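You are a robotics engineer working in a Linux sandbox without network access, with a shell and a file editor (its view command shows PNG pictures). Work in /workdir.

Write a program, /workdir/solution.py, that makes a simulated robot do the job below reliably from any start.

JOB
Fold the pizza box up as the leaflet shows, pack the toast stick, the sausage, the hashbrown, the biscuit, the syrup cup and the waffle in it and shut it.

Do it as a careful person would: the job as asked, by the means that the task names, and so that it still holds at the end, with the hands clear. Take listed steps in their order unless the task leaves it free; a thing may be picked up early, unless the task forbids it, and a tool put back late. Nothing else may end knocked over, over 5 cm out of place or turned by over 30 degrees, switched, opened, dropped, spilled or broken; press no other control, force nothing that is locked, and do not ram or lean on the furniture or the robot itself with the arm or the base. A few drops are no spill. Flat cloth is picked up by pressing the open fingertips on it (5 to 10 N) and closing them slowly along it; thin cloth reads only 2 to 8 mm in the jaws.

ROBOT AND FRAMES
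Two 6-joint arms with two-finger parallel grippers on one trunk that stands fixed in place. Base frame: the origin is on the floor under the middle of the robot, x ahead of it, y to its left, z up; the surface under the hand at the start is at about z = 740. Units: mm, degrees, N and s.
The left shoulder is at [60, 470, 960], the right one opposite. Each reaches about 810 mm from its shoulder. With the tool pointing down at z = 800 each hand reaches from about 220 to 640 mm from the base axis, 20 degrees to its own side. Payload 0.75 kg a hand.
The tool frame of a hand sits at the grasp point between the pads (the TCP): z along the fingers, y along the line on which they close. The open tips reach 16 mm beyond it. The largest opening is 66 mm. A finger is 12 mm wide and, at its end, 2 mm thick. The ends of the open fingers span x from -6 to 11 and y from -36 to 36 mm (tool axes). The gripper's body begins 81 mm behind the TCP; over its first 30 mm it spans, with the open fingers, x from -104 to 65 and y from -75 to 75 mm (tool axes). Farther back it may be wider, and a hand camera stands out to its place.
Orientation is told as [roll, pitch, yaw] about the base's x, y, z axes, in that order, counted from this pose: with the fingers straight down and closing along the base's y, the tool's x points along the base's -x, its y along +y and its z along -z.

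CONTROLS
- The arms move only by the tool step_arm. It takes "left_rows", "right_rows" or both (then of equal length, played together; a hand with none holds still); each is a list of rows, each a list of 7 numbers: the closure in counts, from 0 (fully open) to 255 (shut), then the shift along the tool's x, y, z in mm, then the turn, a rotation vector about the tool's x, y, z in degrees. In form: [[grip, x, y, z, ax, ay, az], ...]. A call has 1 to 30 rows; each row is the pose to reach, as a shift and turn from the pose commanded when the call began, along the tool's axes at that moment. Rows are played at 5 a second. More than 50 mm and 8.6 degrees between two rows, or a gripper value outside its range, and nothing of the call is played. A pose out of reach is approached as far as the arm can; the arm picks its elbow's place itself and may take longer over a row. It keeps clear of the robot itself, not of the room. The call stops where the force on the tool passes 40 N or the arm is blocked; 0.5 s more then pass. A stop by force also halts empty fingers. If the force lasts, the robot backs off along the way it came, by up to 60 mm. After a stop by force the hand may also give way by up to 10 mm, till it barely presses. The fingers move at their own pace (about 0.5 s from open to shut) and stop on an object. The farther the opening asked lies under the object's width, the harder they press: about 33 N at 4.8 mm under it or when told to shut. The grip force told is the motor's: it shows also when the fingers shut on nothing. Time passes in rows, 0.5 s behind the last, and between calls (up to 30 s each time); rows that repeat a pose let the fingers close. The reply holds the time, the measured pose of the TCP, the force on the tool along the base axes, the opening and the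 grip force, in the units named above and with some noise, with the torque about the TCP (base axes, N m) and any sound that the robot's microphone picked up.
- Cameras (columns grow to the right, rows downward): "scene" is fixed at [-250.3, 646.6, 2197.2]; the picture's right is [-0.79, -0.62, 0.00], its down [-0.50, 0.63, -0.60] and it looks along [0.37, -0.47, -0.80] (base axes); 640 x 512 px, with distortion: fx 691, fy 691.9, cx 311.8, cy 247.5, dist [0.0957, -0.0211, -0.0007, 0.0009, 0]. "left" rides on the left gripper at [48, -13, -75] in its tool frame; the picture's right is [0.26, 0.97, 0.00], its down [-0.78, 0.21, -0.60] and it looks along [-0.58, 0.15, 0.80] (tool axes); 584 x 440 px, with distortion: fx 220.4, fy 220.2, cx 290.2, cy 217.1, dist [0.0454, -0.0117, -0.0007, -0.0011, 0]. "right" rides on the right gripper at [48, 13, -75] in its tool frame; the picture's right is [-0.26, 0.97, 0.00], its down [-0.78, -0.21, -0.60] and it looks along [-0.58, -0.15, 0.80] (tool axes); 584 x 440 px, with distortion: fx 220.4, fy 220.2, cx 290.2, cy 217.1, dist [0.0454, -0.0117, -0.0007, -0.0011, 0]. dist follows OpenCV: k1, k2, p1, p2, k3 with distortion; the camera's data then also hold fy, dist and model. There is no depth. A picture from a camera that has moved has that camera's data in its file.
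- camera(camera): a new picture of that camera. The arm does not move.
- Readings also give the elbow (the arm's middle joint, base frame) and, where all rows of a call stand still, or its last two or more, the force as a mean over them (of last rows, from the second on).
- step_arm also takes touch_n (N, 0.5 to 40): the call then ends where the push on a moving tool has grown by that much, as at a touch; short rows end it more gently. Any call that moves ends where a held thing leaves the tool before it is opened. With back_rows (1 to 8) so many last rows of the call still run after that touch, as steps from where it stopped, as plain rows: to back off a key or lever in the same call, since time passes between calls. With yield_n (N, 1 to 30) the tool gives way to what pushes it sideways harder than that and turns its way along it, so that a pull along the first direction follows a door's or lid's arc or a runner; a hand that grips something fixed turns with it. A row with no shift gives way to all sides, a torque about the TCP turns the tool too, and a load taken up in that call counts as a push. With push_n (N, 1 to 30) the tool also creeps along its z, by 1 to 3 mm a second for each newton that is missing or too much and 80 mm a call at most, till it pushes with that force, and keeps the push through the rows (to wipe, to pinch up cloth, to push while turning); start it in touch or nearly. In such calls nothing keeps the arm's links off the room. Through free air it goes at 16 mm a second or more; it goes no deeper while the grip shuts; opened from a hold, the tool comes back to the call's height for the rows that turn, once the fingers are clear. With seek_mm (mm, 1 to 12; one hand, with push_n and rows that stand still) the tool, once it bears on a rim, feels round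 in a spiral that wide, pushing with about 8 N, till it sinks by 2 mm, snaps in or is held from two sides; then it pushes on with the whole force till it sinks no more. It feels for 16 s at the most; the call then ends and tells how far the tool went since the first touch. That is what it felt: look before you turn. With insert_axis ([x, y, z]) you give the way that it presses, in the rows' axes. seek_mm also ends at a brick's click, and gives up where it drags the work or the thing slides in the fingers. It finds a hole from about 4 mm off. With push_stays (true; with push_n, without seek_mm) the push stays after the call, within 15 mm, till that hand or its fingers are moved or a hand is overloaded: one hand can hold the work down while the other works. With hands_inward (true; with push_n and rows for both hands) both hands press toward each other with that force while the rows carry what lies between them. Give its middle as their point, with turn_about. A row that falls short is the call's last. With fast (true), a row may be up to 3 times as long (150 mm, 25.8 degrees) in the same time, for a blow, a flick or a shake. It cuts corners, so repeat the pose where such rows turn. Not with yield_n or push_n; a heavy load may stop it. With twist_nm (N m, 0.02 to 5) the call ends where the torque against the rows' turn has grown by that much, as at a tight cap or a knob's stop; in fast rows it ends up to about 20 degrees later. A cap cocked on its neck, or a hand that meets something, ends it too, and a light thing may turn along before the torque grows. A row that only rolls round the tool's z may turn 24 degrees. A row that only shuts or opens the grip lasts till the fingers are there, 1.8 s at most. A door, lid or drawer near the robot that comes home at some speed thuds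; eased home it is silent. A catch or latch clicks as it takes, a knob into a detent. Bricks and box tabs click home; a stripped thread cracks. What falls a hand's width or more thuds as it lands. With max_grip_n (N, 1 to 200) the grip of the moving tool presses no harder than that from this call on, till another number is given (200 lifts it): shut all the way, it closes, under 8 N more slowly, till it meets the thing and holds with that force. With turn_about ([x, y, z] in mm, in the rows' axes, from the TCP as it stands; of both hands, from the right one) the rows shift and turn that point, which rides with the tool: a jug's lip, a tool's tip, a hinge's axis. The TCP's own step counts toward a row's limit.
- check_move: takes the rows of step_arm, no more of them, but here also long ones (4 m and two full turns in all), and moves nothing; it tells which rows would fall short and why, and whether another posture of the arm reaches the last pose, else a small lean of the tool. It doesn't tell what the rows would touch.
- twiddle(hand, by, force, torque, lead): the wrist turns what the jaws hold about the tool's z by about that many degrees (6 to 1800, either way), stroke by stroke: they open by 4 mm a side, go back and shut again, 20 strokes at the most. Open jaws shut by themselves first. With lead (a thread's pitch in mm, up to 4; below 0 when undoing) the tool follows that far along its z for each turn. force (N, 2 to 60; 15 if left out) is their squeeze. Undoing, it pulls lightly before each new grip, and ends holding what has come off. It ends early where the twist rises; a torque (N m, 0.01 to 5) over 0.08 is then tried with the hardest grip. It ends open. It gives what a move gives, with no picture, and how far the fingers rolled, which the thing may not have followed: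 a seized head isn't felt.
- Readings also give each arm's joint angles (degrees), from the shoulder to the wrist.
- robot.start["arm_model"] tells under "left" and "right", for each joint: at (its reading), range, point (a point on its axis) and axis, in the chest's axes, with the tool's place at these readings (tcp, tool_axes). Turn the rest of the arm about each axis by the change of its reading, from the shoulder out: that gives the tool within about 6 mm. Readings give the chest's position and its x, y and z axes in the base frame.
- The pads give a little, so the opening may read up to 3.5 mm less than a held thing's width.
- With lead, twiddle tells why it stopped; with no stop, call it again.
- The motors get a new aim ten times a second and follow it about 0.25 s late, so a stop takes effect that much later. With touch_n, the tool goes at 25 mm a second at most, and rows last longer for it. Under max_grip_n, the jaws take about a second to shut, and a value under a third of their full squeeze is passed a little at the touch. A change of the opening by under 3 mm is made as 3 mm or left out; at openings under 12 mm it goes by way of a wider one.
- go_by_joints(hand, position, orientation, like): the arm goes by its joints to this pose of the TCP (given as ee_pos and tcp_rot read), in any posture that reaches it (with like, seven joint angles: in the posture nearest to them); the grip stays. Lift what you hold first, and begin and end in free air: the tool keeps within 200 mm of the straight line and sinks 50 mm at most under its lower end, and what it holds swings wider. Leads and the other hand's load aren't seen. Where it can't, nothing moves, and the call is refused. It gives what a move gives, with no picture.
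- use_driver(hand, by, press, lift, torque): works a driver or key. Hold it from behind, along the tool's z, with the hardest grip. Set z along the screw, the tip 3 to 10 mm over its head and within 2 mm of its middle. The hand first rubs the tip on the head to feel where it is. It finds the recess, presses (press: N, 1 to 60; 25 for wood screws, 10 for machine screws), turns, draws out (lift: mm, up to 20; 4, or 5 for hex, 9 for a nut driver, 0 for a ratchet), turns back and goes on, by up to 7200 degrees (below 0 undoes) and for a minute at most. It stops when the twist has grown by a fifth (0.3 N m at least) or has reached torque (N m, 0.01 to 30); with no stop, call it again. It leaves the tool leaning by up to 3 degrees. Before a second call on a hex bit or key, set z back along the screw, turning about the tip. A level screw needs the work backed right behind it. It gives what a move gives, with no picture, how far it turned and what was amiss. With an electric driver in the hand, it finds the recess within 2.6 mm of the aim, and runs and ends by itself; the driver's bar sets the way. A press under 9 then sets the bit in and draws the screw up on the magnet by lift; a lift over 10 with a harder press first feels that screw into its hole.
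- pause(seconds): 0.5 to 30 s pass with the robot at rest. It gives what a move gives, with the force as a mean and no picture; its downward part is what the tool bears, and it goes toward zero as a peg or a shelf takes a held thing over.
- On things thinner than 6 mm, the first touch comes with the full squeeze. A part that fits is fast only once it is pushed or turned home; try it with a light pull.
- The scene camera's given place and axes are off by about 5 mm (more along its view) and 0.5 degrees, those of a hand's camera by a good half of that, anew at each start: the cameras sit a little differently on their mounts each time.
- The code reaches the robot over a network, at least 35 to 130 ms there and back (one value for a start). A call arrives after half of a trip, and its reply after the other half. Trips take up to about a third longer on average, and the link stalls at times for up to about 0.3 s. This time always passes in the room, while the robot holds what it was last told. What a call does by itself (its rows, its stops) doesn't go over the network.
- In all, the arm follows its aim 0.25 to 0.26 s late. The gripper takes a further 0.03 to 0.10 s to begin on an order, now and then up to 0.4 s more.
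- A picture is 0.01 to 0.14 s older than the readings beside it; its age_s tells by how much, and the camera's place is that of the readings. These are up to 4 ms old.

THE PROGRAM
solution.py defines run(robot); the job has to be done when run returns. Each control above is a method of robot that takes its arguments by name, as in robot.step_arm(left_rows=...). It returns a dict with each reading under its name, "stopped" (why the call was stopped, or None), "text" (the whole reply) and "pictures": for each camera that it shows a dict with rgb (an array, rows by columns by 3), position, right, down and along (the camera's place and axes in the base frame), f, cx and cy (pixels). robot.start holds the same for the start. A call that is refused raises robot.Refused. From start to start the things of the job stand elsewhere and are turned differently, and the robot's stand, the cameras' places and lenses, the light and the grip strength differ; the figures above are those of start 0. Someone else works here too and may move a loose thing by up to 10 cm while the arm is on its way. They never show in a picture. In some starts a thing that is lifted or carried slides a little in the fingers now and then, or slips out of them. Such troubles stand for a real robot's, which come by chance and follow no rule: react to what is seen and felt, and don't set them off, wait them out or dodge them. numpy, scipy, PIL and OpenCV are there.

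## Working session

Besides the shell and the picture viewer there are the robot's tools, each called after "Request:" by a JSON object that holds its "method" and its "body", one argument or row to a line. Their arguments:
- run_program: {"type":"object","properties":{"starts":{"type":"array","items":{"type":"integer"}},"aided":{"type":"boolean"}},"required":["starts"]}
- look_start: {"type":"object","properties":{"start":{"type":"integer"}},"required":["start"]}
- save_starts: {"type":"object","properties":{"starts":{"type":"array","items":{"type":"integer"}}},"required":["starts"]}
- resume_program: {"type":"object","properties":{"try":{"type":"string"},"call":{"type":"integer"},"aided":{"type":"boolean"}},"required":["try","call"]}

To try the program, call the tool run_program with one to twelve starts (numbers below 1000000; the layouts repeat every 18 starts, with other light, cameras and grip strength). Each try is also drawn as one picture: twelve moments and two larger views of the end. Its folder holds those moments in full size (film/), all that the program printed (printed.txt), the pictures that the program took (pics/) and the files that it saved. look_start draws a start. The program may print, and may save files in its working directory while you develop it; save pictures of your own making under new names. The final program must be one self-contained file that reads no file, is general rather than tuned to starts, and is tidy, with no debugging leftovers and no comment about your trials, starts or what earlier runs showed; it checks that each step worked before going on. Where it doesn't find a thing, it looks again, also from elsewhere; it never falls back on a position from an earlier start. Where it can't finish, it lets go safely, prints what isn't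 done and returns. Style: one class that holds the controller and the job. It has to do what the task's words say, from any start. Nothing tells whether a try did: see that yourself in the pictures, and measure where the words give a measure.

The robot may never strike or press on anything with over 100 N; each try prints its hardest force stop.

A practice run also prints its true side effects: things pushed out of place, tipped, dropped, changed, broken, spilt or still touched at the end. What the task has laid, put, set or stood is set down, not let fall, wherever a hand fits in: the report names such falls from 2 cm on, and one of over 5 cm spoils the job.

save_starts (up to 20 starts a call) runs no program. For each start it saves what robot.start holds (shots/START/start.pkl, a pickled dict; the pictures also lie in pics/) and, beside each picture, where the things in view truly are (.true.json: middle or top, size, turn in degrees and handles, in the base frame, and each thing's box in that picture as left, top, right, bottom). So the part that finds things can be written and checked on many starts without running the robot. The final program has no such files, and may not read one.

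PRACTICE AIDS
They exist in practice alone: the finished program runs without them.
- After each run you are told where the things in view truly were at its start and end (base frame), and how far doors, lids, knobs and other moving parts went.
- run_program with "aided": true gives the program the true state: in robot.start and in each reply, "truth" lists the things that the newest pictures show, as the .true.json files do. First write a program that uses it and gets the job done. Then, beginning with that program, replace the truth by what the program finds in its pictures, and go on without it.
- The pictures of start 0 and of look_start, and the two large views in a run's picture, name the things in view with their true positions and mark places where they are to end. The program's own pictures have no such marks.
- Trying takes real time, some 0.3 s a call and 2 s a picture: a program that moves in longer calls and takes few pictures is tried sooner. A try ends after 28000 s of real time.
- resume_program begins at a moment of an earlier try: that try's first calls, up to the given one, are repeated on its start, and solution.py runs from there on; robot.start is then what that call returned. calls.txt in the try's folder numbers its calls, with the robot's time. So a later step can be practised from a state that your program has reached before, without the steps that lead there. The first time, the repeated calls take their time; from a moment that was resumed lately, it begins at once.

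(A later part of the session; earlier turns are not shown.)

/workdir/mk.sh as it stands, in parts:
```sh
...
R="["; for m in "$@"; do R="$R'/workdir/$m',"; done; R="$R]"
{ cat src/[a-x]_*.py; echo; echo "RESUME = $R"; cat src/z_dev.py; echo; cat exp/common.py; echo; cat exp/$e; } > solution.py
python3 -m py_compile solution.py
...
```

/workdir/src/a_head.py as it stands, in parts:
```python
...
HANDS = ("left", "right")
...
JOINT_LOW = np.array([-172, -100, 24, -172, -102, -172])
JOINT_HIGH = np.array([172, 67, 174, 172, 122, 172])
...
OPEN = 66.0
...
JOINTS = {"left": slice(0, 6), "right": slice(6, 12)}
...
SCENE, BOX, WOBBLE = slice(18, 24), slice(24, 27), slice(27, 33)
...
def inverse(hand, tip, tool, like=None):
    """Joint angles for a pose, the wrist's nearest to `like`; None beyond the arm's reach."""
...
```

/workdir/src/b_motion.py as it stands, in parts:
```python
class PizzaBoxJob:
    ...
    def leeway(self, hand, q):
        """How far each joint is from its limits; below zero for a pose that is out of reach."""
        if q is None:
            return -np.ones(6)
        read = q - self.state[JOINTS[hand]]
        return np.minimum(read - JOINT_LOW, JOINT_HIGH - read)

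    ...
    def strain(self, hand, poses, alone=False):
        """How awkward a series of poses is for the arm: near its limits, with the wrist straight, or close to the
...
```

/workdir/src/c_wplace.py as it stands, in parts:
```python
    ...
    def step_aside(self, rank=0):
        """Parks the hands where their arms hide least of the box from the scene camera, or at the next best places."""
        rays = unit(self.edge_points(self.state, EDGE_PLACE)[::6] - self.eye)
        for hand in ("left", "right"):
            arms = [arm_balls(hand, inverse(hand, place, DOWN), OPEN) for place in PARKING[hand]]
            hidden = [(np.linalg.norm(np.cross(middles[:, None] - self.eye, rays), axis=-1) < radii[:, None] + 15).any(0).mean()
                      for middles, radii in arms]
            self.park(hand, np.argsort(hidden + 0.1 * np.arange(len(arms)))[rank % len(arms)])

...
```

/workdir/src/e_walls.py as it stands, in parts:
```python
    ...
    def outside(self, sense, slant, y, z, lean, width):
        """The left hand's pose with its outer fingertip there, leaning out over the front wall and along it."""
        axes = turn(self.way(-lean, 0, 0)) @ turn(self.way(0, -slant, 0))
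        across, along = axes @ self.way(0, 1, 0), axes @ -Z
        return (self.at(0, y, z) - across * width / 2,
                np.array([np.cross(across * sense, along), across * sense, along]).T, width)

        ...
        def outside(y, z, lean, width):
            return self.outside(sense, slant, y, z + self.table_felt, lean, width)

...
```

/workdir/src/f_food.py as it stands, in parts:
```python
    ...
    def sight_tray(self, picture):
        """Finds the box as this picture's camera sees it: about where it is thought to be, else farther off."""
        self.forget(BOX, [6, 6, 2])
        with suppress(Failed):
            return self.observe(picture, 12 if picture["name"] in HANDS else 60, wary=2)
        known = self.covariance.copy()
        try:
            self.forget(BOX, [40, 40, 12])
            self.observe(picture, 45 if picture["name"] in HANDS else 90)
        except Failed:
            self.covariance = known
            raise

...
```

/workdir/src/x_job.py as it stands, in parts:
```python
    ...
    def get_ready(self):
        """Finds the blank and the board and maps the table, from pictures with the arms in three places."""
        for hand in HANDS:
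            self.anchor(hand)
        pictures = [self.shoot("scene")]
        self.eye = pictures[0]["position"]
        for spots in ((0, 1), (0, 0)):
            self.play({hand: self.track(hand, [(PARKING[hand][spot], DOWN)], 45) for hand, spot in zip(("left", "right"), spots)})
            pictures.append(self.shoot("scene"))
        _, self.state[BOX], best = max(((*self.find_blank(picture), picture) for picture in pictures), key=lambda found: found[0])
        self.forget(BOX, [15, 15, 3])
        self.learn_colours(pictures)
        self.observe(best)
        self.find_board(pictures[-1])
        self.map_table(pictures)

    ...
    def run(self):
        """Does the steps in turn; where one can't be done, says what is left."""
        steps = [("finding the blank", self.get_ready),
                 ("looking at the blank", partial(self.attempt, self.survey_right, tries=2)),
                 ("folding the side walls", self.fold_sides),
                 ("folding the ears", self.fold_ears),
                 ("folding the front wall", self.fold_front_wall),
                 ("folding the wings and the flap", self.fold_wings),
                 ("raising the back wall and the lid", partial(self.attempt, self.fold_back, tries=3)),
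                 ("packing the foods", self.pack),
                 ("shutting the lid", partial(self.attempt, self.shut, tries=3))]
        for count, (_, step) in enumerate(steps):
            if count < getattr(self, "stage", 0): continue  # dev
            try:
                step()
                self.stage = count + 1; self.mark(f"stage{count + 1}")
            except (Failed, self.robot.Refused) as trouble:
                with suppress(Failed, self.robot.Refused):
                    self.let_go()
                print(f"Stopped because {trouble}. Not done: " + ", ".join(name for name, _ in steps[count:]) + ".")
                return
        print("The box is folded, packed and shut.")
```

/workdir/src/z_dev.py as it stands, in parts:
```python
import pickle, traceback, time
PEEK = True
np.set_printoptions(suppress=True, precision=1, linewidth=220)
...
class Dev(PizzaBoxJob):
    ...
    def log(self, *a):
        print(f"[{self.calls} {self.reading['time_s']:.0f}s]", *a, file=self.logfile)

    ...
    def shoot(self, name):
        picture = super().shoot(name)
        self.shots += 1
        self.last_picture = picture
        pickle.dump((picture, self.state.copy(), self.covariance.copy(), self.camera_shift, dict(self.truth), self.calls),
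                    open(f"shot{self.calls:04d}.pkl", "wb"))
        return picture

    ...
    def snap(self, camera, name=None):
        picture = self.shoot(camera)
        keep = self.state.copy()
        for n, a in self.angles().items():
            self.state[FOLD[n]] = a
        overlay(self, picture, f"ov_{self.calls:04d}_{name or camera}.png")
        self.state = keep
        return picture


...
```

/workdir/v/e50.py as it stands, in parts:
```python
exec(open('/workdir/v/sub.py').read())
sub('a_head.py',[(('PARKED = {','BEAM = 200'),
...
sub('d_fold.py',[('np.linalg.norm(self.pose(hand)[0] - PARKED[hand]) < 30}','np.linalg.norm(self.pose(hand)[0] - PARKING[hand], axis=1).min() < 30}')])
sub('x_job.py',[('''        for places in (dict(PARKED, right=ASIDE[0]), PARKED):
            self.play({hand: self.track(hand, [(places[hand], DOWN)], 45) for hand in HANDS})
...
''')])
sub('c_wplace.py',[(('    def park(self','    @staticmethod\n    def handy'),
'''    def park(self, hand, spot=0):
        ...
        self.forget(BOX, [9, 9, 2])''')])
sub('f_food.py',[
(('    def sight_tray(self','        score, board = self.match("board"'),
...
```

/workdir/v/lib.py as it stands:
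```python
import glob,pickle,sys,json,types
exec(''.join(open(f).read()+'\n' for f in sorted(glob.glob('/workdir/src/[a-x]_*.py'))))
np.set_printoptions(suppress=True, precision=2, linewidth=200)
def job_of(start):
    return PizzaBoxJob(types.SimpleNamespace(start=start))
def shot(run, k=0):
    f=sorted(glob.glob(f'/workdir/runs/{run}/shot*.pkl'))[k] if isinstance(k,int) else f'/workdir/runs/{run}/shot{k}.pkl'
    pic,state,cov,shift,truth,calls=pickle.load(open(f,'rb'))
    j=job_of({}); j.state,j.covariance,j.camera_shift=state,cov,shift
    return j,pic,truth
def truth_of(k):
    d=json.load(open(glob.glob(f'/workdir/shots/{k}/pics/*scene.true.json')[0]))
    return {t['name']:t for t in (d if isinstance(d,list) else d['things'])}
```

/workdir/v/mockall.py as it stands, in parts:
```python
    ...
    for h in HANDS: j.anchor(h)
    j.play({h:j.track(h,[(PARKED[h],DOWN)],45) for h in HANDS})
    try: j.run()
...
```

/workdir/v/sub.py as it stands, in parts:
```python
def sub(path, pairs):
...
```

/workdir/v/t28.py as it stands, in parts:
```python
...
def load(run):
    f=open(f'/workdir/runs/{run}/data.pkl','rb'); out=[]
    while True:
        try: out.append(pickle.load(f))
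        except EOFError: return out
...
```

```bash
cd /workdir; cat > v/e51.py <<'E'
exec(open('/workdir/v/sub.py').read())
sub('f_food.py',[('45 if picture["name"] in HANDS else 90)','45 if picture["name"] in HANDS else 90, wary=2)')])
sub('x_job.py',[('for hand, spot in zip(("left", "right"), spots)})','for hand, spot in zip(HANDS, spots)})'),
('''            except (Failed, self.robot.Refused) as trouble:
                with suppress(Failed, self.robot.Refused):
''','''            except Exception as trouble:
                self.log(traceback.format_exc())
                with suppress(Failed, self.robot.Refused):
''')])
sub('c_wplace.py',[('for hand in ("left", "right"):\n            arms','for hand in HANDS:\n            arms')])
sub('z_dev.py',[('PEEK = True','PEEK = False'),('> 3400','> 2950'),
('''        picture = self.shoot(camera)
        keep = self.state.copy()''','''        if not PEEK: return
        picture = self.shoot(camera)
        keep = self.state.copy()''')])
E
python3 v/e51.py; sed -i "s/PARKED\[h\]/PARKING[h][0]/" v/mockall.py; cat mock.sh; sed -n 1,60p v/mockall.py; ./mk.sh full.py; grep -n -E 'self\.(tell|peek|log|mark|hook|seen|snap|spotted)\(|getattr\(self, |# dev' src/[a-x]_*.py | grep -v -E '^[^ ]+ +self\.(tell|peek|log|mark|hook|seen|snap|spotted)\([^;]*\)$' | cut -c1-170
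```

```text
#!/bin/bash
# mock.sh [x]
cd /workdir; export OMP_NUM_THREADS=1 OPENBLAS_NUM_THREADS=1
(timeout 560 python3 v/mockall.py "${A:-[0,1,2,3,4,5,6,7,8]}" $1 > /tmp/m1.txt 2>&1 &  timeout 560 python3 v/mockall.py "${B:-[9,10,11,12,13,14,15,16,17]}" $1 > /tmp/m2.txt 2>&1; wait)
cat /tmp/m1.txt /tmp/m2.txt | grep -vE 'The box is folded|^$|^ ' | awk '!s[$0]++' | cut -c1-170
"""Dry run of the whole job on the saved layouts. usage: mockall.py '[layouts]'"""
import sys,os,types,pickle,random,io,contextlib
os.makedirs('/tmp/mock',exist_ok=True)
src=open('/workdir/v/mock.py').read()
exec(open('/workdir/v/g5.py').read().split("if __name__")[0]); layout_=layout
LAY={k:layout(k) for k in eval(sys.argv[1])}
os.chdir('/tmp/mock')
exec(open('/workdir/solution.py').read())
exec(src[src.index('class Mock'):src.index('m=pickle.load')])
class M(Mock):
    def survey_right(self): pass
    def mark(self,n): self.log('MARK',n); self.notes.append((n,self.state[BOX].copy()))
    def sight(self,*a): return True
    def pack(self): pickle.dump(self.state,open(f'state{k}.pkl','wb')) if len(sys.argv)>2 else super().pack()
    def shift(self,*a): self.shifts+=1; super().shift(*a)
    def match(self,name,*a): return 0.5,self.things[name].copy()
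    def log(self,*a):
        super().log(*a)
        if a[0] in('front','pin tray','wing','shut','RETRY','plan'): self.out.append(a)
for k,l in LAY.items():
    random.seed(k)
    st=pickle.load(open(f'/workdir/shots/{k}/start.pkl','rb'))
    j=M(types.SimpleNamespace(start=st,Refused=KeyboardInterrupt)); j.logfile=open(f'log{k}.txt','w',buffering=1); j.notes=[]; j.out=[]; j.shifts=0
    j.state,j.room,j.support,j.things=l.state,l.room,l.support,l.things; j.truth={}
    for h in HANDS: j.anchor(h)
    j.play({h:j.track(h,[(PARKING[h][0],DOWN)],45) for h in HANDS})
    try: j.run()
    except Exception: print(traceback.format_exc()[-300:])
    def d(n,y):
        b=dict(j.notes).get(n)
        return '-' if b is None else f"{b.astype(int)} {np.linalg.norm(b[:2]+turn(Z*b[2])[:2,1]*y-SHOULDER['left'][:2]):.0f}"
    print(k,'t',int(j.reading['time_s']),'shifts',j.shifts,'front',d('ready',101),'back',d('stage7',101),
          *[f"{a[0]}:{' '.join(str(round(x)) if isinstance(x,float) and x<1e9 else str(x) for x in a[1:])}" for a in j.out if a[0] in ('front','RETRY')][:3],'|',*[f"{a[2][:2]}{a[3][0].upper()}{a[1]}" for a in j.out if a[0]=='plan'],flush=True)
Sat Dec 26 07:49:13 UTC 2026
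src/e_walls.py:152:            self.tell(f"push {foot} {outward}"); self.tell(f"press {down} {fingertip()}", "left")
src/e_walls.py:364:            self.snap("scene", "tucked"); self.tell("tucked", "left")
src/x_job.py:106:            if count < getattr(self, "stage", 0): continue  # dev
src/x_job.py:109:                self.stage = count + 1; self.mark(f"stage{count + 1}")
```

```bash
cd /workdir; sed -i "s/j.truth={}$/j.truth={}; j.eye=st['pictures']['scene']['position']/" v/mockall.py; time A="[15,8]" B="[2,0]" ./mock.sh
```

```text
Traceback (most recent call last):
NameError: name 'PARKED' is not defined
real	0m0.693s
user	0m1.150s
sys	0m0.092s
```

```bash
cd /workdir; grep -n PARKED v/*.py | cut -c1-150 | grep -v 'v/e[0-9]\|v/t[0-9]' | head; sed -i -E "s/PARKED\[([a-z'\"]+)\]/PARKING[\1][0]/g" v/g5.py v/mock.py; time A="[15,8]" B="[2,0]" ./mock.sh
```

```text
v/g5.py:24:    for h in HANDS: j.aim[h]=inverse(h,PARKED[h],DOWN)
v/g5.py:25:    j.pose=lambda h:(PARKED[h],DOWN)
15 t 1392 shifts 7 front [ 286 -281   -2] 691 back [ 350 -266   21] 691 front:1 0 20 | toR16 saR11 haR3 biR17 syR2 waR39
8 t 1476 shifts 8 front [ 301 -309   -3] 722 back [ 374 -236    3] 680 front:1 16 58 | toR0 saR6 haR19 biR22 syL43 syR1 waL57 waR15
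2 t 1581 shifts 6 front [ 341 -199   -9] 642 back [ 394 -148    2] 614 front:1 0 7 | toL107 toR0 saL81 saR0 haL75 haR27 biL50 syR16 waL75 waR34
0 t 1420 shifts 5 front [ 305 -277   -2] 694 back [ 347 -207    9] 638 front:1 0 15 | toR13 saR18 haL54 haR11 biR14 syL63 syR9 waR42
real	0m54.146s
user	1m41.552s
sys	0m2.865s
```

```bash
cd /workdir; for s in 279 281 289 290 291 300 301 304; do echo "== $s $(grep 'MARK end' runs/082_start$s/log.txt)"; grep -E 'RETRY|stopped' runs/082_start$s/log.txt | cut -c1-150; done; awk -F'[][ ]' '$2>=311 && $2<=352' runs/082_start296/log.txt | grep -E 'place|front|RETRY' | grep -v ' tip ' | cut -c1-150
```

```text
== 279 [1031 2260s] MARK end call 1031
[26 49s] NOTE ['stopped in row 5 (right hand): the force on the tool passed its limit at 41 N (the readings are from after the stop); the commanded po
[28 50s] RETRY fold_easiest the arm stopped short: stopped in row 5 (right hand): the force on the tool passed its limit at 41 N (the readings are fro
[45 82s] NOTE ['stopped in row 6 (right hand): the force on the tool passed its limit at 40 N (the readings are from after the stop); the commanded po
[47 84s] RETRY fold_easiest the arm stopped short: stopped in row 6 (right hand): the force on the tool passed its limit at 40 N (the readings are fro
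[97 174s] NOTE ['stopped in row 5 (right hand): the force on the tool passed its limit at 40 N (the readings are from after the stop); the commanded p
[99 176s] RETRY fold_easiest the arm stopped short: stopped in row 5 (right hand): the force on the tool passed its limit at 40 N (the readings are fr
[187 341s] NOTE ['stopped in row 6 (right hand): the held thing left the tool; the commanded pose is now the measured one']
[438 906s] NOTE ['stopped in row 4 (left hand): the held thing left the tool; the commanded pose is now the measured one']
[441 910s] NOTE ['stopped in row 4 (left hand): the held thing left the tool; the commanded pose is now the measured one']
[452 928s] NOTE ['stopped in row 5 (left hand): the held thing left the tool; the commanded pose is now the measured one']
[888 1928s] RETRY pack_next the syrup cup isn't between the fingers
== 281 [950 2205s] MARK end call 950
[59 108s] NOTE ['stopped in row 7 (right hand): the held thing left the tool; the commanded pose is now the measured one']
[365 823s] NOTE ['stopped in row 3 (left hand): the held thing left the tool; the commanded pose is now the measured one']
[375 840s] NOTE ['stopped in row 7 (left hand): the held thing left the tool; the commanded pose is now the measured one']
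[428 955s] NOTE ['stopped in row 7 (right hand): the held thing left the tool; the commanded pose is now the measured one']
[442 978s] NOTE ['stopped in row 7 (right hand): the held thing left the tool; the commanded pose is now the measured one']
== 289 [1016 2291s] MARK end call 1016
[184 377s] NOTE ['stopped in row 1 (right hand): the held thing left the tool; the commanded pose is now the measured one']
[382 817s] NOTE ['stopped in row 4 (left hand): the held thing left the tool; the commanded pose is now the measured one']
[385 820s] NOTE ['stopped in row 3 (left hand): the held thing left the tool; the commanded pose is now the measured one']
[394 837s] NOTE ['stopped in row 5 (left hand): the held thing left the tool; the commanded pose is now the measured one']
[408 860s] NOTE ['stopped in row 5 (left hand): the held thing left the tool; the commanded pose is now the measured one']
[444 963s] RETRY close_front the front wall's tabs aren't in their slots
[479 1035s] NOTE ['stopped in row 3 (left hand): the held thing left the tool; the commanded pose is now the measured one']
[489 1053s] NOTE ['stopped in row 4 (left hand): the held thing left the tool; the commanded pose is now the measured one']
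[507 1084s] NOTE ['stopped in row 6 (left hand): the held thing left the tool; the commanded pose is now the measured one']
[563 1200s] NOTE ['stopped in row 6 (right hand): the held thing left the tool; the commanded pose is now the measured one']
[565 1202s] NOTE ['stopped (right hand): the held thing left the tool; the commanded pose is now the measured one']
[566 1204s] NOTE ['stopped (right hand): the held thing left the tool; the commanded pose is now the measured one']
[567 1205s] NOTE ['stopped (right hand): the held thing left the tool; the commanded pose is now the measured one']
== 290 [1064 2364s] MARK end call 1064
[61 107s] NOTE ['stopped in row 4 (right hand): the held thing left the tool; the commanded pose is now the measured one']
[143 264s] NOTE ['stopped in row 5 (right hand): the held thing left the tool; the commanded pose is now the measured one']
[327 682s] RETRY fold_easiest the inner panel doesn't stand
[342 708s] NOTE ['stopped in row 2 (right hand): the force on the tool passed its limit at 40 N (the readings are from after the stop); the commanded 
[344 709s] RETRY fold_easiest the arm stopped short: stopped in row 2 (right hand): the force on the tool passed its limit at 40 N (the readings are f
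[446 925s] NOTE ['stopped in row 3 (left hand): the held thing left the tool; the commanded pose is now the measured one']
[451 931s] NOTE ['stopped in row 3 (left hand): the held thing left the tool; the commanded pose is now the measured one']
[1019 2253s] RETRY shut the box isn't where it was
== 291 [1190 2625s] MARK end call 1190
[388 813s] NOTE ['stopped in row 3 (left hand): the held thing left the tool; the commanded pose is now the measured one']
[392 817s] NOTE ['stopped in row 4 (left hand): the held thing left the tool; the commanded pose is now the measured one']
[440 938s] RETRY close_front the front wall's tabs aren't in their slots
[482 1027s] NOTE ['stopped in row 3 (left hand): the held thing left the tool; the commanded pose is now the measured one']
[505 1065s] RETRY close_front the arm stopped short: out of reach
[546 1154s] NOTE ['stopped in row 5 (left hand): the held thing left the tool; the commanded pose is now the measured one']
[549 1157s] NOTE ['stopped in row 1 (left hand): the held thing left the tool; the commanded pose is now the measured one']
[563 1175s] RETRY close_front the arm stopped short: out of reach
[601 1258s] NOTE ['stopped in row 3 (left hand): the held thing left the tool; the commanded pose is now the measured one']
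[760 1581s] NOTE ['stopped in row 6 (right hand): the held thing left the tool; the commanded pose is now the measured one']
== 300 [987 2156s] MARK end call 987
[166 306s] NOTE ['stopped in row 7 (right hand): the held thing left the tool; the commanded pose is now the measured one']
[170 312s] NOTE ['stopped in row 6 (right hand): the held thing left the tool; the commanded pose is now the measured one']
[172 314s] NOTE ['stopped (right hand): the held thing left the tool; the commanded pose is now the measured one']
[423 874s] NOTE ['stopped in row 4 (left hand): the held thing left the tool; the commanded pose is now the measured one']
[427 878s] NOTE ['stopped in row 1 (left hand): the held thing left the tool; the commanded pose is now the measured one']
[429 880s] NOTE ['stopped (left hand): the held thing left the tool; the commanded pose is now the measured one']
[436 891s] NOTE ['stopped in row 5 (left hand): the held thing left the tool; the commanded pose is now the measured one']
== 301 [1016 2309s] MARK end call 1016
[56 103s] NOTE ['stopped in row 7 (right hand): the held thing left the tool; the commanded pose is now the measured one']
[60 108s] NOTE ['stopped in row 6 (right hand): the held thing left the tool; the commanded pose is now the measured one']
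[131 248s] NOTE ['stopped in row 4 (right hand): the held thing left the tool; the commanded pose is now the measured one']
[416 923s] NOTE ['stopped in row 7 (left hand): the held thing left the tool; the commanded pose is now the measured one']
[419 927s] NOTE ['stopped in row 5 (left hand): the held thing left the tool; the commanded pose is now the measured one']
[493 1070s] NOTE ['stopped in row 6 (right hand): the held thing left the tool; the commanded pose is now the measured one']
[716 1582s] NOTE ['stopped in row 5 (right hand): the held thing left the tool; the commanded pose is now the measured one']
[718 1583s] RETRY pack_next the arm stopped short: stopped in row 5 (right hand): the held thing left the tool; the commanded pose is now the measured
== 304 [991 2284s] MARK end call 991
[386 848s] NOTE ['stopped in row 3 (left hand): the held thing left the tool; the commanded pose is now the measured one']
[392 860s] NOTE ['stopped in row 7 (left hand): the held thing left the tool; the commanded pose is now the measured one']
[311 645s] place [0. 0. 0.] 0 0 now 0 room 20
[317 659s] place [0. 0. 0.] 0 0 now 0 room 24
[323 674s] place [-96. 108.   6.] 190 142 now 465 room 9
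[329 691s] place [0. 0. 0.] 140 140 now 140 room 8
[342 720s] front 1 -16 inf
[342 720s] RETRY close_front the left hand can't reach the front wall
[348 738s] place [0. 0. 0.] 158 148 now 158 room 11
[349 744s] front 1 -16 inf
[349 744s] RETRY close_front the left hand can't reach the front wall
[351 747s] place [0. 0. 0.] 167 147 now 167 room 10
[352 752s] front 1 16 71.38036600091061
```

```bash
cd /workdir; sed -n '1,/def back_cost/p' src/e_walls.py
```

```text
    # ------------------------------------------------------------------ the front wall

    def outside(self, sense, slant, y, z, lean, width):
        """The left hand's pose with its outer fingertip there, leaning out over the front wall and along it."""
        axes = turn(self.way(-lean, 0, 0)) @ turn(self.way(0, -slant, 0))
        across, along = axes @ self.way(0, 1, 0), axes @ -Z
        return (self.at(0, y, z) - across * width / 2,
                np.array([np.cross(across * sense, along), across * sense, along]).T, width)

    def holding_floor(self, height=0.0):
        """The right hand's pose with both fingertips on the back of the floor."""
        return self.at(0, -62, CARD + 1.5 + height), self.tool((0, 0.4, -1), (-1, 0, 0)), 56.0

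    def front_cost(self, spot):
        """The cost of working on the front wall with the left hand, while the right one holds the floor."""
        wall = spot(0, 101.5)
        ahead, toward = spot(0, 102.5) - wall, SHOULDER["left"][:2] - wall
        reach = np.linalg.norm(toward, axis=1)
        bearing = np.degrees(np.arctan2(ahead[:, 0] * toward[:, 1] - ahead[:, 1] * toward[:, 0], (ahead * toward).sum(1)))
        return (0.4 * excess(reach - 540) + 2 * excess(reach - 690) + 1.2 * excess(np.abs(bearing - 35) - 8)
                + 2 * excess(BEAM + 105 - np.minimum(wall[:, 0], spot(0, -100)[:, 0] + 10))
                + 3 * excess(15 - on_map(self.room, spot(0, 175))) + 3 * excess(25 - on_map(self.support, spot(0, 165))))

    def survey_left(self):
        """Learns how the left hand and its camera sit, from views of the box's front."""
        toward = (self.at(0, 100, 0) - SHOULDER["left"]) * [1, 1, 0]
        out, pictures = unit(toward), []
        for back, side, lean, yaw, height in ((150, 0, 10, 0, 170), (110, 50, 30, 60, 160), (110, -10, 30, -60, 160),
                                              (50, 20, 38, -90, 150), (50, 20, 38, 90, 150)):
            tip = SHOULDER["left"] + out * min(np.linalg.norm(toward) - back, 560 + 3.3 * lean) + np.cross(Z, out) * side
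            tool = turn(np.cross(out, Z) * lean) @ turn(Z * (np.degrees(np.arctan2(out[1], out[0])) + yaw)) @ DOWN
            self.travel("left", vec(max(tip[0], BEAM + 130), tip[1], TABLE + height), tool, height=0)
            pictures.append(self.shoot("left"))
        self.calibrate(pictures)

    def fold_front(self):
        """The left hand raises the front wall and bends the inner wall over the ears, while the right one holds the floor."""
        raised = int(self.state[FOLD["front"]] > 35)

        def arc(radius, angle):
            a = np.radians(angle)
            return 101.5 + radius * np.cos(a), 1.5 + radius * np.sin(a), np.interp(angle, [15, 85], [33 + 21 * raised, 54]), OPEN

        rise = [arc(*place) for place in ((49, 16), (48, 32), (47, 46), (45, 60), (44, 72), (43, 82), (42, 88))][raised:]
        way_in = [(y, z, *rise[0][2:]) for y, z in (
            ((185, 70), (165, 48)) if raised else ((200, 85), (190, 36), (176, 17), (165, 8)))]

        def cost(sense, slant):
            steps = way_in + [(158, 1, 33, OPEN), (140, 72, 33, 0)] * (not raised) + rise + [(103, 40, 52, 20), (150, 80, 50, 50)]
            return (self.strain("left", [self.outside(sense, slant, *step) for step in steps])
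                    + abs(slant) / 2 + excess(BEAM + 105 + 1.7 * slant - self.at(0, 100, 0)[0]) / 2)

        sense, slant = min(product((1, -1), range(-16, 25, 4)), key=lambda way: cost(*way))
        self.log("front", sense, slant, cost(sense, slant))
        if cost(sense, slant) == np.inf:
            raise Failed("the left hand can't reach the front wall")

        def outside(y, z, lean, width):
            return self.outside(sense, slant, y, z + self.table_felt, lean, width)

        def fingertip():
            """The outer fingertip's y and z."""
            return self.local(self.fingertips("left", sense)[1])[1:] - [0, self.table_felt]

        def go(step, inward=0.0, down=0.0, speed=4):
            self.state[BOX][:2] = (self.pose("right")[0] - held)[:2]
            self.move("left", (*outside(*step), self.way(0, -inward, -down)), speed=speed)
            self.tell(f"go {np.round(step)} {fingertip()}", "left")

        self.travel("left", *outside(*way_in[0]))
        with suppress(Failed):
            self.look("left")
        self.travel("right", *self.holding_floor(12))
        self.settle("right")
        self.press("right", self.holding_floor(), 18)
        held = self.pose("right")[0] - self.at(0, 0, 0)
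        if self.state[FOLD["front"]] < 14:
            self.lift_front(outside)
        self.move("left", outside(*way_in[1]), speed=10)
        self.settle("left")
        if not raised:
            self.move("left", *[outside(*step) for step in way_in[2:]], speed=6)
            self.press("left", outside(158, 1.2, 33, OPEN), 7)
            self.tell(f"under {fingertip()}", "left")
            if np.abs(fingertip() - [158, 1.2]).max() > 11:
                raise Failed("the left hand doesn't get under the front wall")
            self.table_felt += fingertip()[1] - 1.2
        self.assume("front", 46, 11)
        for step in rise:
            go(step)
            self.strive("left")
        self.effort["left"][:] = 0
        for y in range(101, 84, -3):
            go((y, *rise[-1][1:]), 5)
            resistance = vec(*self.reading["left_contact_force"]) @ self.way(0, 1, 0)
            if resistance > 5.5:
                break
        else:
            raise Failed("the front wall isn't up")
        for name, angle in (("front", 52), ("top", 20), ("inner", 66)):
            self.assume(name, angle, 9)
        wall = fingertip()[0] + min(0.4 * (resistance - 5), 3)
        self.squeeze, down = 15.0, 0.0
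        for width in (OPEN, 54, 45, 37, 30, 24, 20):
            go((wall, 41, 52, width), 3, down, speed=2)
            down = np.clip(down + 0.7 * (fingertip()[1] - 41) + 1.5, 0, 12)
        if self.opening("left") > 34 or abs(fingertip()[0] - wall) > 9:
            raise Failed("the inner wall doesn't bend over")
        self.latch_front(outside, fingertip)

    def lift_front(self, outside):
        """Lifts the front wall by a light grip on the inner wall, so that a gap for a fingertip stays under it."""
        rotation, shift = panel_poses(self.state)["inner"]

        def pose(along, angle, width):
            """With the tip that far up the inner wall, and the front wall at that angle."""
            arm = self.local(rotation @ vec(0, 161.4 + along, CARD / 2) + shift) - vec(0, 101.5, CARD / 2)
            arm = turn(X * excess(angle - self.state[FOLD["front"]])) @ arm * (1 + angle / 800)
            _, y, z = vec(0, 101.5, CARD / 2) + arm + turn(X * -33) @ Y * width / 2
            return outside(y, z, 33, width)

        self.move("left", pose(72, 0, 38), speed=12)
        self.settle("left")
        self.move("left", pose(30, 0, 38), speed=7)
        self.squeeze = 5.0
        self.grip("left", 0, rows=6)
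        self.tell("inner held", "left")
        if not 0.8 < self.opening("left") < 12:
            raise Failed("the inner wall isn't between the fingers")
        self.move("left", *[pose(30, angle, 0) for angle in range(6, 43, 6)], speed=5)
        self.tell("lifted", "left")
        self.call("pause", seconds=8)
        self.move("left", pose(30, 32, 0), pose(30, 22, 0), pose(30, 20, 30), speed=5)
        self.tell("lift free", "left")
        self.squeeze = 200.0
        self.assume("front", 18, 7)

    def latch_front(self, outside, fingertip):
        """The right hand pushes the inner wall's foot to the slots; the left one presses it down till its tabs click.

        The left hand holds the wall near its top: a hold lower down would tip the box over.
        """
        wall = fingertip()[0]

        def pushing(y, z):
            return self.pushing(-X, 0, fingertip()[0] - 103 + y, z, 42, 44.0)

        def push(foot, outward, down):
            self.play({"right": self.track("right", [(*pushing(*foot), self.way(0, outward, -outward / 3))], 4, least=3),
                       "left": self.track("left", [(*outside(wall, 41, 52, 20), self.way(0, -3 - outward, -down))], 4, least=3)})
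            self.tell(f"push {foot} {outward}"); self.tell(f"press {down} {fingertip()}", "left")

        self.move("left", (*outside(wall, 41, 52, 20), self.way(0, -3, -11)))
        self.mark("clamped")
        self.move("right", self.holding_floor(4), speed=3)
        self.move("right", self.holding_floor(70), pushing(56, 84), speed=14)
        self.settle("right", tries=2)
        for foot, outward in (((58, 58), 0), ((60, 40), 1), ((68, 30), 3), ((77, 23), 5), ((85, 19), 7), ((93, 17), 7)):
            push(foot, outward, 10)
        self.squeeze = 200.0
        for outward in (7, 10, 13):
            for down in range(12, 46, 3):
                push((93, 17), outward, down)
                if self.clicks or np.linalg.norm(self.reading["left_contact_force"]) > 31:
                    break
            self.call("pause", seconds=3 if self.clicks else HOLD)
            push((93, 17), outward, 8)
            if self.clicks:
                break
        push((78, 22), 0, 4)
        self.move("right", pushing(26, 62), speed=14)
        y, z = fingertip()
        self.move("left", outside(y + 2, z, 52, 29), outside(y + 5, z, 52, 45), speed=1.5)
        self.tell("loose", "left")
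        self.move("left", outside(150, 80, 50, 50), speed=12)
        if not self.clicks:
            raise Failed("the front wall's tabs aren't in their slots")

    # ------------------------------------------------------------------ the lid

    def lid_pose(self, back, lid):
        """The lid's rotation and shift with the back wall and the lid folded that far."""
        state = self.state.copy()
        state[LID] = back, lid
        return panel_poses(state)["lid"]

    def back_cost(self, spot):
```

```bash
cd /workdir; awk -F'[][ ]' '$2>=340 && $2<=640' runs/082_start291/log.txt | grep -E '\] (place|front|RETRY|MARK|look)|out of reach|click' | cut -c1-190; awk -F'[][ ]' '$2>=500 && $2<=505' runs/082_start291/log.txt | cut -c1-250;  sed -n '/def play/,/def track/p;/def leeway/,/def grip/p' src/b_motion.py
```

```text
[344 715s] look right 155/0 d [-4.9  5.9  0.7] NFE=83~2/74
[344 715s] place [0. 0. 0.] 23 23 now 23 room 18
[356 744s] look left 99/1 d [-4.1  5.1  0.5] NFE=83~2/74
[356 744s] look left 129/0 d [-3.   3.5  0.3] NFE=83~2/74
[356 744s] look left 165/0 d [-2.5  2.8  0.3] NFE=83~2/74
[356 744s] look left 156/0 d [-2.6  2.9  0.3] NFE=83~2/74
[356 744s] look left 106/1 d [-2.5  2.9  0.3] NFE=83~2/74
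[356 744s] MARK ready call 356
[356 744s] front 1 0 0.977205389585908
[358 750s] look left 105/0 d [-2.3  2.5  0.3] NFE=82~2/74
[395 820s] MARK clamped call 395
[440 938s] RETRY close_front the front wall's tabs aren't in their slots
[447 955s] look right 114/0 d [-3.1  3.7  0. ] front=52~3/nan top=20~9/34 inner=66~9/72 NBE=85~4/81
[447 955s] place [ 0. 72.  6.] 27 8 now 35 room 27
[453 971s] look right 144/0 d [-2.6  3.4  0.3] top=20~9/nan inner=66~9/72 NFE=82~2/86 NBE=85~4/81
[453 971s] place [0. 0. 0.] 8 8 now 8 room 25
[454 978s] MARK ready call 454
[454 978s] front -1 0 0.0990839676903846
[457 987s] look left 9/35 d [-2.7  3.4  0.3] top=20~9/34 inner=66~9/72
[485 1031s] MARK clamped call 485
[505 1065s] RETRY close_front the arm stopped short: out of reach
[513 1086s] look right 149/1 d [-2.7  3.7  0.3] front=54~3/nan top=20~9/nan inner=66~9/72 NFE=82~2/86 NBE=85~4/81
[513 1086s] place [0. 0. 0.] 19 9 now 19 room 29
[514 1092s] MARK ready call 514
[514 1092s] front -1 0 0.13495463161352272
[517 1101s] look left 16/22 d [-2.8  3.7  0.3] top=20~9/40 inner=66~9/72 NFE=83~2/86
[538 1137s] MARK clamped call 538
[563 1175s] RETRY close_front the arm stopped short: out of reach
[571 1196s] look right 145/0 d [-3.   3.7  0.6] front=53~3/nan top=20~9/40 inner=66~9/72 NBE=85~4/81
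[571 1196s] place [60.  0. -6.] 39 21 now 42 room 30
[577 1211s] look right 150/1 d [-2.4  5.5  0. ] top=20~9/nan inner=66~9/72 NFE=83~2/86 NBE=85~4/81
[577 1211s] place [0. 0. 0.] 21 21 now 21 room 29
[578 1218s] MARK ready call 578
[578 1218s] front 1 0 0.21339284747255463
[580 1223s] look left 47/13 d [-2.4  5.4 -0. ] top=20~9/40 inner=66~9/72 NFE=83~2/86
[604 1261s] MARK clamped call 604
[622 1307s] NOTE ['heard: click, click']
[630 1329s] look right 143/0 d [-1.9  5.  -0.2] NBE=85~4/81
[630 1329s] MARK stage5 call 630
[630 1329s] place [120. -48. -60.] 43 7 now 53 room 18
[636 1347s] look right 75/0 d [-1.   6.5  0.2] NBE=85~4/81
[636 1347s] place [0. 0. 0.] 17 8 now 17 room 17
[638 1353s] look right 45/0 d [-1.2  5.1  0.4] NBE=85~4/81
[500 1059s] push (93, 17) 7 tip [ 3.1 86.4 13.3] err [ 3.1 -4.1 -3.7] w 45.0 gf 0.1 F [ 0.6 -7.5  0.1] box (310, -134, 742, 0, 0) inner=114 top=66 front=90 NFE=90 FFE=90 near=88 far=88 FBE=81
[500 1059s] press 30 [100.8  34.6] tip [-5.5 94.  44.4] err [-5.5 -0.3 -5.8] w 21.9 gf 12.1 F [ 0.2  4.7 20.3] box (310, -134, 742, 0, 0) inner=114 top=66 front=90 NFE=90 FFE=90 near=88 far=88 FBE=81
[501 1061s] push (93, 17) 7 tip [ 3.1 86.5 13.4] err [ 3.1 -4.3 -3.6] w 45.0 gf 0.1 F [ 0.9 -7.4  0.4] box (310, -134, 742, 0, 0) inner=113 top=67 front=90 NFE=90 FFE=90 near=88 far=88 FBE=81
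[501 1061s] press 33 [100.9  34.4] tip [-5.4 94.1 44.3] err [-5.4 -0.2 -6. ] w 21.9 gf 12.3 F [ 0.2  4.  22.8] box (310, -134, 742, 0, 0) inner=113 top=67 front=90 NFE=90 FFE=90 near=88 far=88 FBE=81
[502 1062s] push (93, 17) 7 tip [ 2.5 87.  13.7] err [ 2.5 -3.9 -3.3] w 45.0 gf 0.1 F [ 0.3 -7.2 -0.2] box (309, -134, 745, 0, 2) inner=112 top=68 front=90 NFE=90 FFE=90 near=88 far=88 FBE=81
[502 1062s] press 36 [101.9  33.1] tip [-5.5 94.9 43.1] err [-5.5  0.6 -7.1] w 22.2 gf 12.4 F [-0.6  5.5 24.6] box (309, -134, 745, 0, 2) inner=112 top=68 front=90 NFE=90 FFE=90 near=88 far=88 FBE=81
[505 1065s] RETRY close_front the arm stopped short: out of reach
    def leeway(self, hand, q):
        """How far each joint is from its limits; below zero for a pose that is out of reach."""
        if q is None:
            return -np.ones(6)
        read = q - self.state[JOINTS[hand]]
        return np.minimum(read - JOINT_LOW, JOINT_HIGH - read)

    def reaches(self, hand, tip, tool, margin=4.0):
        return self.leeway(hand, inverse(hand, tip, tool)).min() > margin

    def order(self, hand, tip, tool):
        """Commands a pose outright. Rows count from the commanded pose, and after a stop that is only about
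        where each hand stands."""
        with suppress(self.robot.Refused):
            for _ in range(3):
                if not self.call("go_by_joints", hand=hand, position=list(map(float, tip - tool @ TIP)),
                                 orientation=list(map(float, to_rpy(tool))))["stopped"]:
                    self.command[hand] = tip, tool
                    self.adrift.discard(hand)
                    return
        self.command[hand] = self.read_pose(hand)
        self.adrift.add(hand)

    def anchor(self, hand):
        self.aim[hand], self.force[hand], self.effort[hand] = self.joints(hand), np.zeros(3), np.zeros(6)
        self.order(hand, *self.read_pose(hand))

    def motor_pose(self, hand, q, force, trend):
        """The pose to command so that the soft joints, moving with that trend, are at q and exert the force."""
        elbow, wrist, tip, _, axes = links(hand, q)
        reach = np.hypot(*(wrist - SHOULDER[hand])[:2])
        sag = vec(0, 0.0024 * reach, 0.37, 0, 0, 0)
        friction = vec(0.15, 0.15 + 0.0014 * reach, 0.48, 0.2, 0.27, 0.17)
        pivots = np.array([SHOULDER[hand]] * 2 + [elbow] + [wrist] * 3)
        torque = np.cross(axes, tip - pivots) @ force / 1000
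        lead = friction * trend - sag + torque / STIFFNESS + self.trim[hand] + self.effort[hand]
        return forward(hand, q - self.state[JOINTS[hand]] + lead)

    def play(self, tracks, trend=None):
    def play(self, tracks, trend=None):
        """Plays, for each hand, a list of (joint angles, opening, force), one entry a row.
        """Plays, for each hand, a list of (joint angles, opening, force), one entry a row.


        The lead that overcomes the joints' friction is taken back at the end: a joint that rests has none.
        The lead that overcomes the joints' friction is taken back at the end: a joint that rests has none.
        """
        """
        count = max(len(track) for track in tracks.values()) + 2
        count = max(len(track) for track in tracks.values()) + 2
        poses = {}
        poses = {}
        for hand, track in tracks.items():
        for hand, track in tracks.items():
            poses[hand] = []
            poses[hand] = []
            for k, (q, width, force) in enumerate(track + track[-1:] * (count - len(track))):
            for k, (q, width, force) in enumerate(track + track[-1:] * (count - len(track))):
                if k < len(track):
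                if k < len(track):
                    self.trend[hand] = np.clip((q - self.aim[hand]) / 0.04, -1, 1) if trend is None else trend
                    self.trend[hand] = np.clip((q - self.aim[hand]) / 0.04, -1, 1) if trend is None else trend
                self.aim[hand], self.width[hand], self.force[hand] = q, width, force
                self.aim[hand], self.width[hand], self.force[hand] = q, width, force
                poses[hand].append((*self.motor_pose(hand, q, force, self.trend[hand] * (k <= len(track))), width))
                poses[hand].append((*self.motor_pose(hand, q, force, self.trend[hand] * (k <= len(track))), width))
        rows = [{hand: poses[hand][i] for hand in tracks} for i in range(count)]
        rows = [{hand: poses[hand][i] for hand in tracks} for i in range(count)]
        while rows:
        while rows:
            batch, last = [], self.command
            batch, last = [], self.command
            while rows and len(batch) < 30:
            while rows and len(batch) < 30:
                now = rows[0]
                now = rows[0]
                parts = 1 + int(max(max(np.linalg.norm(now[h][0] - last[h][0]) / 47,
                parts = 1 + int(max(max(np.linalg.norm(now[h][0] - last[h][0]) / 47,
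                                        np.linalg.norm(turn_of(last[h][1].T @ now[h][1])) / 8.4) for h in tracks))
                                        np.linalg.norm(turn_of(last[h][1].T @ now[h][1])) / 8.4) for h in tracks))
                last = {h: (*self.between(last[h], now[h], 1 / parts), now[h][2]) for h in tracks}
                last = {h: (*self.between(last[h], now[h], 1 / parts), now[h][2]) for h in tracks}
                if any(np.linalg.norm(turn_of(self.command[h][1].T @ last[h][1])) > 150 for h in tracks):
                if any(np.linalg.norm(turn_of(self.command[h][1].T @ last[h][1])) > 150 for h in tracks):
                    break
                    break
                batch.append(last)
                batch.append(last)
                rows = rows[parts == 1:]
                rows = rows[parts == 1:]
            rows = batch[self.send(batch):] + rows
            rows = batch[self.send(batch):] + rows


    def send(self, batch):
    def send(self, batch):
        """Sends one call's rows; tells how many of them were played."""
        """Sends one call's rows; tells how many of them were played."""
        arguments = {}
        arguments = {}
        for hand in batch[0]:
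        for hand in batch[0]:
            tip, tool = self.command[hand]
            tip, tool = self.command[hand]
            arguments[hand + "_rows"] = [
            arguments[hand + "_rows"] = [
                [float(np.clip(255 * (1 - width / OPEN), 0, 255)),
                [float(np.clip(255 * (1 - width / OPEN), 0, 255)),
                 *map(float, (p - r @ TIP - tip + tool @ TIP) @ tool), *map(float, turn_of(tool.T @ r))]
                 *map(float, (p - r @ TIP - tip + tool @ TIP) @ tool), *map(float, turn_of(tool.T @ r))]
                for p, r, width in (row[hand] for row in batch)]
                for p, r, width in (row[hand] for row in batch)]
        reply = self.call("step_arm", max_grip_n=self.squeeze, **arguments)
        reply = self.call("step_arm", max_grip_n=self.squeeze, **arguments)
        stop, played = reply["stopped"] or "", len(batch)
        stop, played = reply["stopped"] or "", len(batch)
        if "left the tool" in stop and (not len(self.cargo) or any(map(self.holds, batch[0]))):
        if "left the tool" in stop and (not len(self.cargo) or any(map(self.holds, batch[0]))):
            played = int((re.findall(r"row (\d+)", stop) or [played])[0])
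            played = int((re.findall(r"row (\d+)", stop) or [played])[0])
        elif stop or "out of reach" in reply["text"]:
        elif stop or "out of reach" in reply["text"]:
            for hand in HANDS:
            for hand in HANDS:
                self.anchor(hand)
                self.anchor(hand)
            raise Failed("the arm stopped short: " + (stop or "out of reach"))
            raise Failed("the arm stopped short: " + (stop or "out of reach"))
        self.command.update({hand: pose[:2] for hand, pose in batch[played - 1].items()})
        self.command.update({hand: pose[:2] for hand, pose in batch[played - 1].items()})
        if stop:
        if stop:
            for hand in HANDS:
            for hand in HANDS:
                self.order(hand, *self.command[hand])
                self.order(hand, *self.command[hand])
        return played
        return played


    @staticmethod
    @staticmethod
    def between(a, b, share):
    def between(a, b, share):
        return a[0] + (b[0] - a[0]) * share, a[1] @ turn(turn_of(a[1].T @ b[1]) * share)
        return a[0] + (b[0] - a[0]) * share, a[1] @ turn(turn_of(a[1].T @ b[1]) * share)


    def track(self, hand, waypoints, speed, start=None, least=1):
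    def track(self, hand, waypoints, speed, start=None, least=1):
        """Rows along straight lines through waypoints: (tip, tool[, opening[, force]])."""
        q, width, force = start or (self.aim[hand], self.width[hand], self.force[hand])
        here = forward(hand, q)
        rows = []
        for tip, tool, *rest in waypoints:
            new_width = rest[0] if rest and rest[0] is not None else width
            new_force = rest[1] if len(rest) > 1 else np.zeros(3)
            count = max(least, int(np.ceil(max(np.linalg.norm(tip - here[0]) / speed,
                                               np.linalg.norm(turn_of(here[1].T @ tool)) / 7.5))))
            for k in range(1, count + 1):
                q = inverse(hand, *self.between(here, (tip, tool), k / count), like=q)
                if self.leeway(hand, q).min() < 0:
                    raise Failed(f"the {hand} hand can't reach {np.round(tip)}")
                rows.append((q, width + (new_width - width) * k / count, force + (new_force - force) * k / count))
            here, width, force = (tip, tool), new_width, new_force
        return rows

    def move(self, hand, *waypoints, speed=35.0):
        self.play({hand: self.track(hand, waypoints, speed)})

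    def settle(self, hand, tolerance=1.2, tries=4):
        """In free air, trims the command till the tip rests where it was aimed."""
        for _ in range(tries):
            if np.linalg.norm(self.pose(hand)[0] - forward(hand, self.aim[hand])[0]) < tolerance:
                break
            error = self.aim[hand] - self.joints(hand)
            away = np.abs(error) > [0.05, 0.07, 0.08, 0.2, 0.15, 0.3]
            onward = away & (np.sign(error) * self.trend[hand] > 0.9)
            self.trim[hand] = np.clip(self.trim[hand] + error * np.where(onward, 0.9, 0.4 * away), -0.7, 0.7)
            self.play({hand: [(self.aim[hand], self.width[hand], self.force[hand])]}, np.sign(error) * away)

    def strive(self, hand):
        """Under a load, asks more of the joints that have given way; tells how far off the tip is."""
        limit = vec(3.5, 1.5, 1.2, 1.5, 1.0, 2.0)
        self.effort[hand] = np.clip(self.effort[hand] + 0.9 * (self.aim[hand] - self.joints(hand)), -limit, limit)
        return np.linalg.norm(self.pose(hand)[0] - forward(hand, self.aim[hand])[0])

    def grip(self, hand, width, rows=1):
```

```bash
cd /workdir; grep -n -E '^ *(503|504|561|562)\b' runs/082_start291/calls.txt | cut -c1-400; grep -l 'out of reach' runs/08*/log.txt; grep -h 'out of reach' runs/08*/log.txt | cut -c1-120; python3 - <<'E'
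import pickle
f=open('/workdir/runs/082_start291/data.pkl','rb')
exec(open('/workdir/v/lib.py').read())
D=[]
while True:
    try: D.append(pickle.load(f))
    except EOFError: break
for r,a,cmd,aim,force,trend,st in D:
    if 1058<r['time_s']<1066 or 1170<r['time_s']<1176:
        print(round(r['time_s']),'L',r['left_joint angles'],r['left_ee_pos'],r['left_contact_force'],'cmd',cmd['left'][0],'R',r['right_joint angles'])
print(JOINT_LOW,JOINT_HIGH)
E
```

```text
503:503 1063.3 s step_arm
504:504 1064.1 s go_by_joints
561:561 1173.4 s step_arm
562:562 1174.2 s go_by_joints
runs/082_start288/log.txt
runs/082_start291/log.txt
[837 1846s] RETRY pack_next the arm stopped short: out of reach
[505 1065s] RETRY close_front the arm stopped short: out of reach
[563 1175s] RETRY close_front the arm stopped short: out of reach
1059 L [54.9, 38.7, 0.0, 103.7, -75.0, -28.3, -34.7] [297.7, -27.2, 794.3] [0.2, 4.7, 20.3] cmd [286.72 -36.49 767.23] R [49.8, 35.2, 0.0, 113.0, 89.6, 25.8, -126.9]
1061 L [54.9, 38.7, 0.0, 103.9, -74.3, -28.4, -35.4] [297.8, -27.1, 794.1] [0.2, 4.0, 22.8] cmd [285.64 -34.2  762.71] R [49.8, 35.2, 0.0, 113.0, 89.7, 25.8, -126.9]
1062 L [54.9, 38.8, 0.0, 103.9, -75.0, -28.2, -34.8] [297.7, -26.3, 793.0] [-0.6, 5.5, 24.6] cmd [284.53 -31.89 758.21] R [49.9, 35.2, 0.0, 113.0, 89.8, 25.8, -126.9]
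1063 L [54.9, 38.8, 0.0, 103.9, -75.0, -28.2, -34.8] [297.7, -26.3, 792.9] [-0.3, 6.7, 25.1] cmd [283.41 -29.54 753.74] R [49.9, 35.2, 0.0, 113.0, 89.7, 25.8, -126.9]
1171 L [55.3, 38.8, 0.0, 103.7, -74.5, -28.2, -35.0] [294.8, -29.4, 794.5] [-0.2, 3.9, 20.3] cmd [286.   -37.31 766.77] R [49.5, 35.0, 0.0, 113.3, 89.0, 26.1, -126.7]
1172 L [55.3, 38.8, 0.0, 103.7, -74.9, -28.1, -34.5] [294.5, -28.7, 793.3] [-0.3, 4.6, 23.0] cmd [284.92 -35.01 762.24] R [49.5, 35.0, 0.0, 113.2, 89.0, 26.1, -126.7]
1173 L [55.3, 38.8, 0.0, 103.7, -74.9, -28.1, -34.6] [294.6, -28.6, 793.2] [0.5, 5.9, 24.6] cmd [283.82 -32.69 757.73] R [49.5, 35.0, 0.0, 113.1, 89.0, 26.2, -126.7]
[-172 -100   24 -172 -102 -172] [172  67 174 172 122 172]
```

```bash
cd /workdir; sed -n '/def balls/,/def crossing/p' src/b_motion.py; cat > v/t53.py <<'E'
exec(open('/workdir/v/lib.py').read())
m=pickle.load(open('/workdir/runs/082_start296/mark_ready.pkl','rb'))
j=job_of({}); j.__dict__.update(m)
print(j.state[BOX], j.state[JOINTS['left']])
j0,_,_=shot('082_start296','0348'); print(j0.state[BOX])
def arc(radius, angle):
    a = np.radians(angle)
    return 101.5 + radius * np.cos(a), 1.5 + radius * np.sin(a), np.interp(angle, [15, 85], [33, 54]), OPEN
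rise = [arc(*place) for place in ((49, 16), (48, 32), (47, 46), (45, 60), (44, 72), (43, 82), (42, 88))]
way_in = [(y, z, *rise[0][2:]) for y, z in ((200, 85), (190, 36), (176, 17), (165, 8))]
steps = way_in + [(158, 1, 33, OPEN), (140, 72, 33, 0)] + rise + [(103, 40, 52, 20), (150, 80, 50, 50)]
for box in (j.state[BOX].copy(), j0.state[BOX]):
    j.state[BOX]=box
    for sense in (1,-1):
      for slant in (0,16,24):
        print(sense,slant,[int(j.leeway('left',inverse('left',*j.outside(sense,slant,*s)[:2])).min()) for s in steps], j.strain('left',[j.outside(sense,slant,*s) for s in steps]))
E
python3 v/t53.py; grep -n 'def strain' -A28 src/b_motion.py
```

```text
    def balls(self, hand, q):
        """Balls that cover an arm and mark the corners of what it carries: their middles and radii."""
        (tip, tool), (middles, radii) = forward(hand, q), arm_balls(hand, q, OPEN)
        return np.vstack([middles, tip + self.cargo @ tool.T]), np.r_[radii, np.zeros(len(self.cargo))]

    def crossing(self, hand, start, goal, height, arch):
[ 319.39 -306.44    5.31] [-1.3  -0.67 -0.28  5.53 -0.59  1.65]
[ 319.59 -307.51    5.22]
1 0 [20, 13, 8, 4, 1, 9, 0, 4, 5, 6, 5, 5, 4, 4, 17] inf
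1 16 [22, 15, 11, 7, 4, 12, 4, 7, 8, 8, 8, 7, 6, 6, 19] 52.35118281233722
1 24 [22, 15, 10, 6, 4, 12, 3, 6, 7, 7, 7, 6, 5, 5, 18] inf
-1 0 [20, 14, 9, 5, 2, 10, 1, 4, 6, 6, 6, 5, 4, 5, 18] inf
-1 16 [22, 15, 10, 7, 4, 12, 4, 6, 8, 8, 8, 7, 6, 6, 19] 65.32477007911157
-1 24 [21, 14, 9, 6, 3, 11, 2, 5, 7, 7, 6, 6, 5, 5, 18] inf
1 0 [19, 13, 8, 4, 1, 9, 0, 3, 5, 5, 5, 5, 4, 4, 17] inf
1 16 [22, 15, 10, 7, 4, 12, 3, 6, 8, 8, 8, 7, 6, 6, 19] inf
1 24 [21, 15, 10, 6, 3, 11, 2, 5, 7, 7, 6, 6, 5, 5, 18] inf
-1 0 [20, 13, 8, 5, 2, 9, 0, 4, 5, 6, 6, 5, 4, 4, 17] inf
-1 16 [22, 15, 10, 7, 4, 12, 3, 6, 8, 8, 7, 7, 6, 6, 19] inf
-1 24 [21, 14, 9, 6, 3, 11, 2, 5, 6, 6, 6, 5, 4, 5, 18] inf
203:    def strain(self, hand, poses, alone=False):
204-        """How awkward a series of poses is for the arm: near its limits, with the wrist straight, or close to the
205-        robot's frame or the other hand, which is parked for work done alone."""
206-        q, cost, other = None, 0.0, HANDS[hand == "left"]
207-        other = hull(*((PARKING[other][0], DOWN) if alone else self.pose(other)))
208-        for tip, tool, *_ in poses:
209-            q = inverse(hand, tip, tool, like=q)
210-            room = self.leeway(hand, q)
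211-            if room.min() < 4:
212-                return np.inf
213-            balls = hull(tip, tool)
214-            gap = (np.linalg.norm(balls[:, None] - other, axis=2) - HULL[:, 3] - HULL[:, 3:]).min()
215-            cost = max(cost, excess(20 - room).sum() + 2 * excess(20 - abs(q[4])) + 2 * excess(20 - gap)
216-                       + excess(BEAM - (balls[:, 0] - HULL[:, 3]).min()))
217-        return cost + abs(inverse(hand, *poses[0][:2])[5] - self.aim[hand][5]) / 60
218-
219-    def balls(self, hand, q):
220-        """Balls that cover an arm and mark the corners of what it carries: their middles and radii."""
221-        (tip, tool), (middles, radii) = forward(hand, q), arm_balls(hand, q, OPEN)
222-        return np.vstack([middles, tip + self.cargo @ tool.T]), np.r_[radii, np.zeros(len(self.cargo))]
223-
224-    def crossing(self, hand, start, goal, height, arch):
225-        """Joint angles from one posture to another, with nothing under that height and in an arch above it."""
226-        way = [forward(hand, start + (goal - start) * k / 20) for k in range(21)]
227-        count = 1 + int(arch / 25 + 20 * max(
228-            max(np.linalg.norm(b[0] - a[0]) / 42, np.linalg.norm(turn_of(a[1].T @ b[1])) / 7.5) for a, b in zip(way, way[1:])))
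229-        path = []
230-        for share in np.linspace(0, 1, count + 1)[1:-1]:
231-            q = start + (goal - start) * share
```

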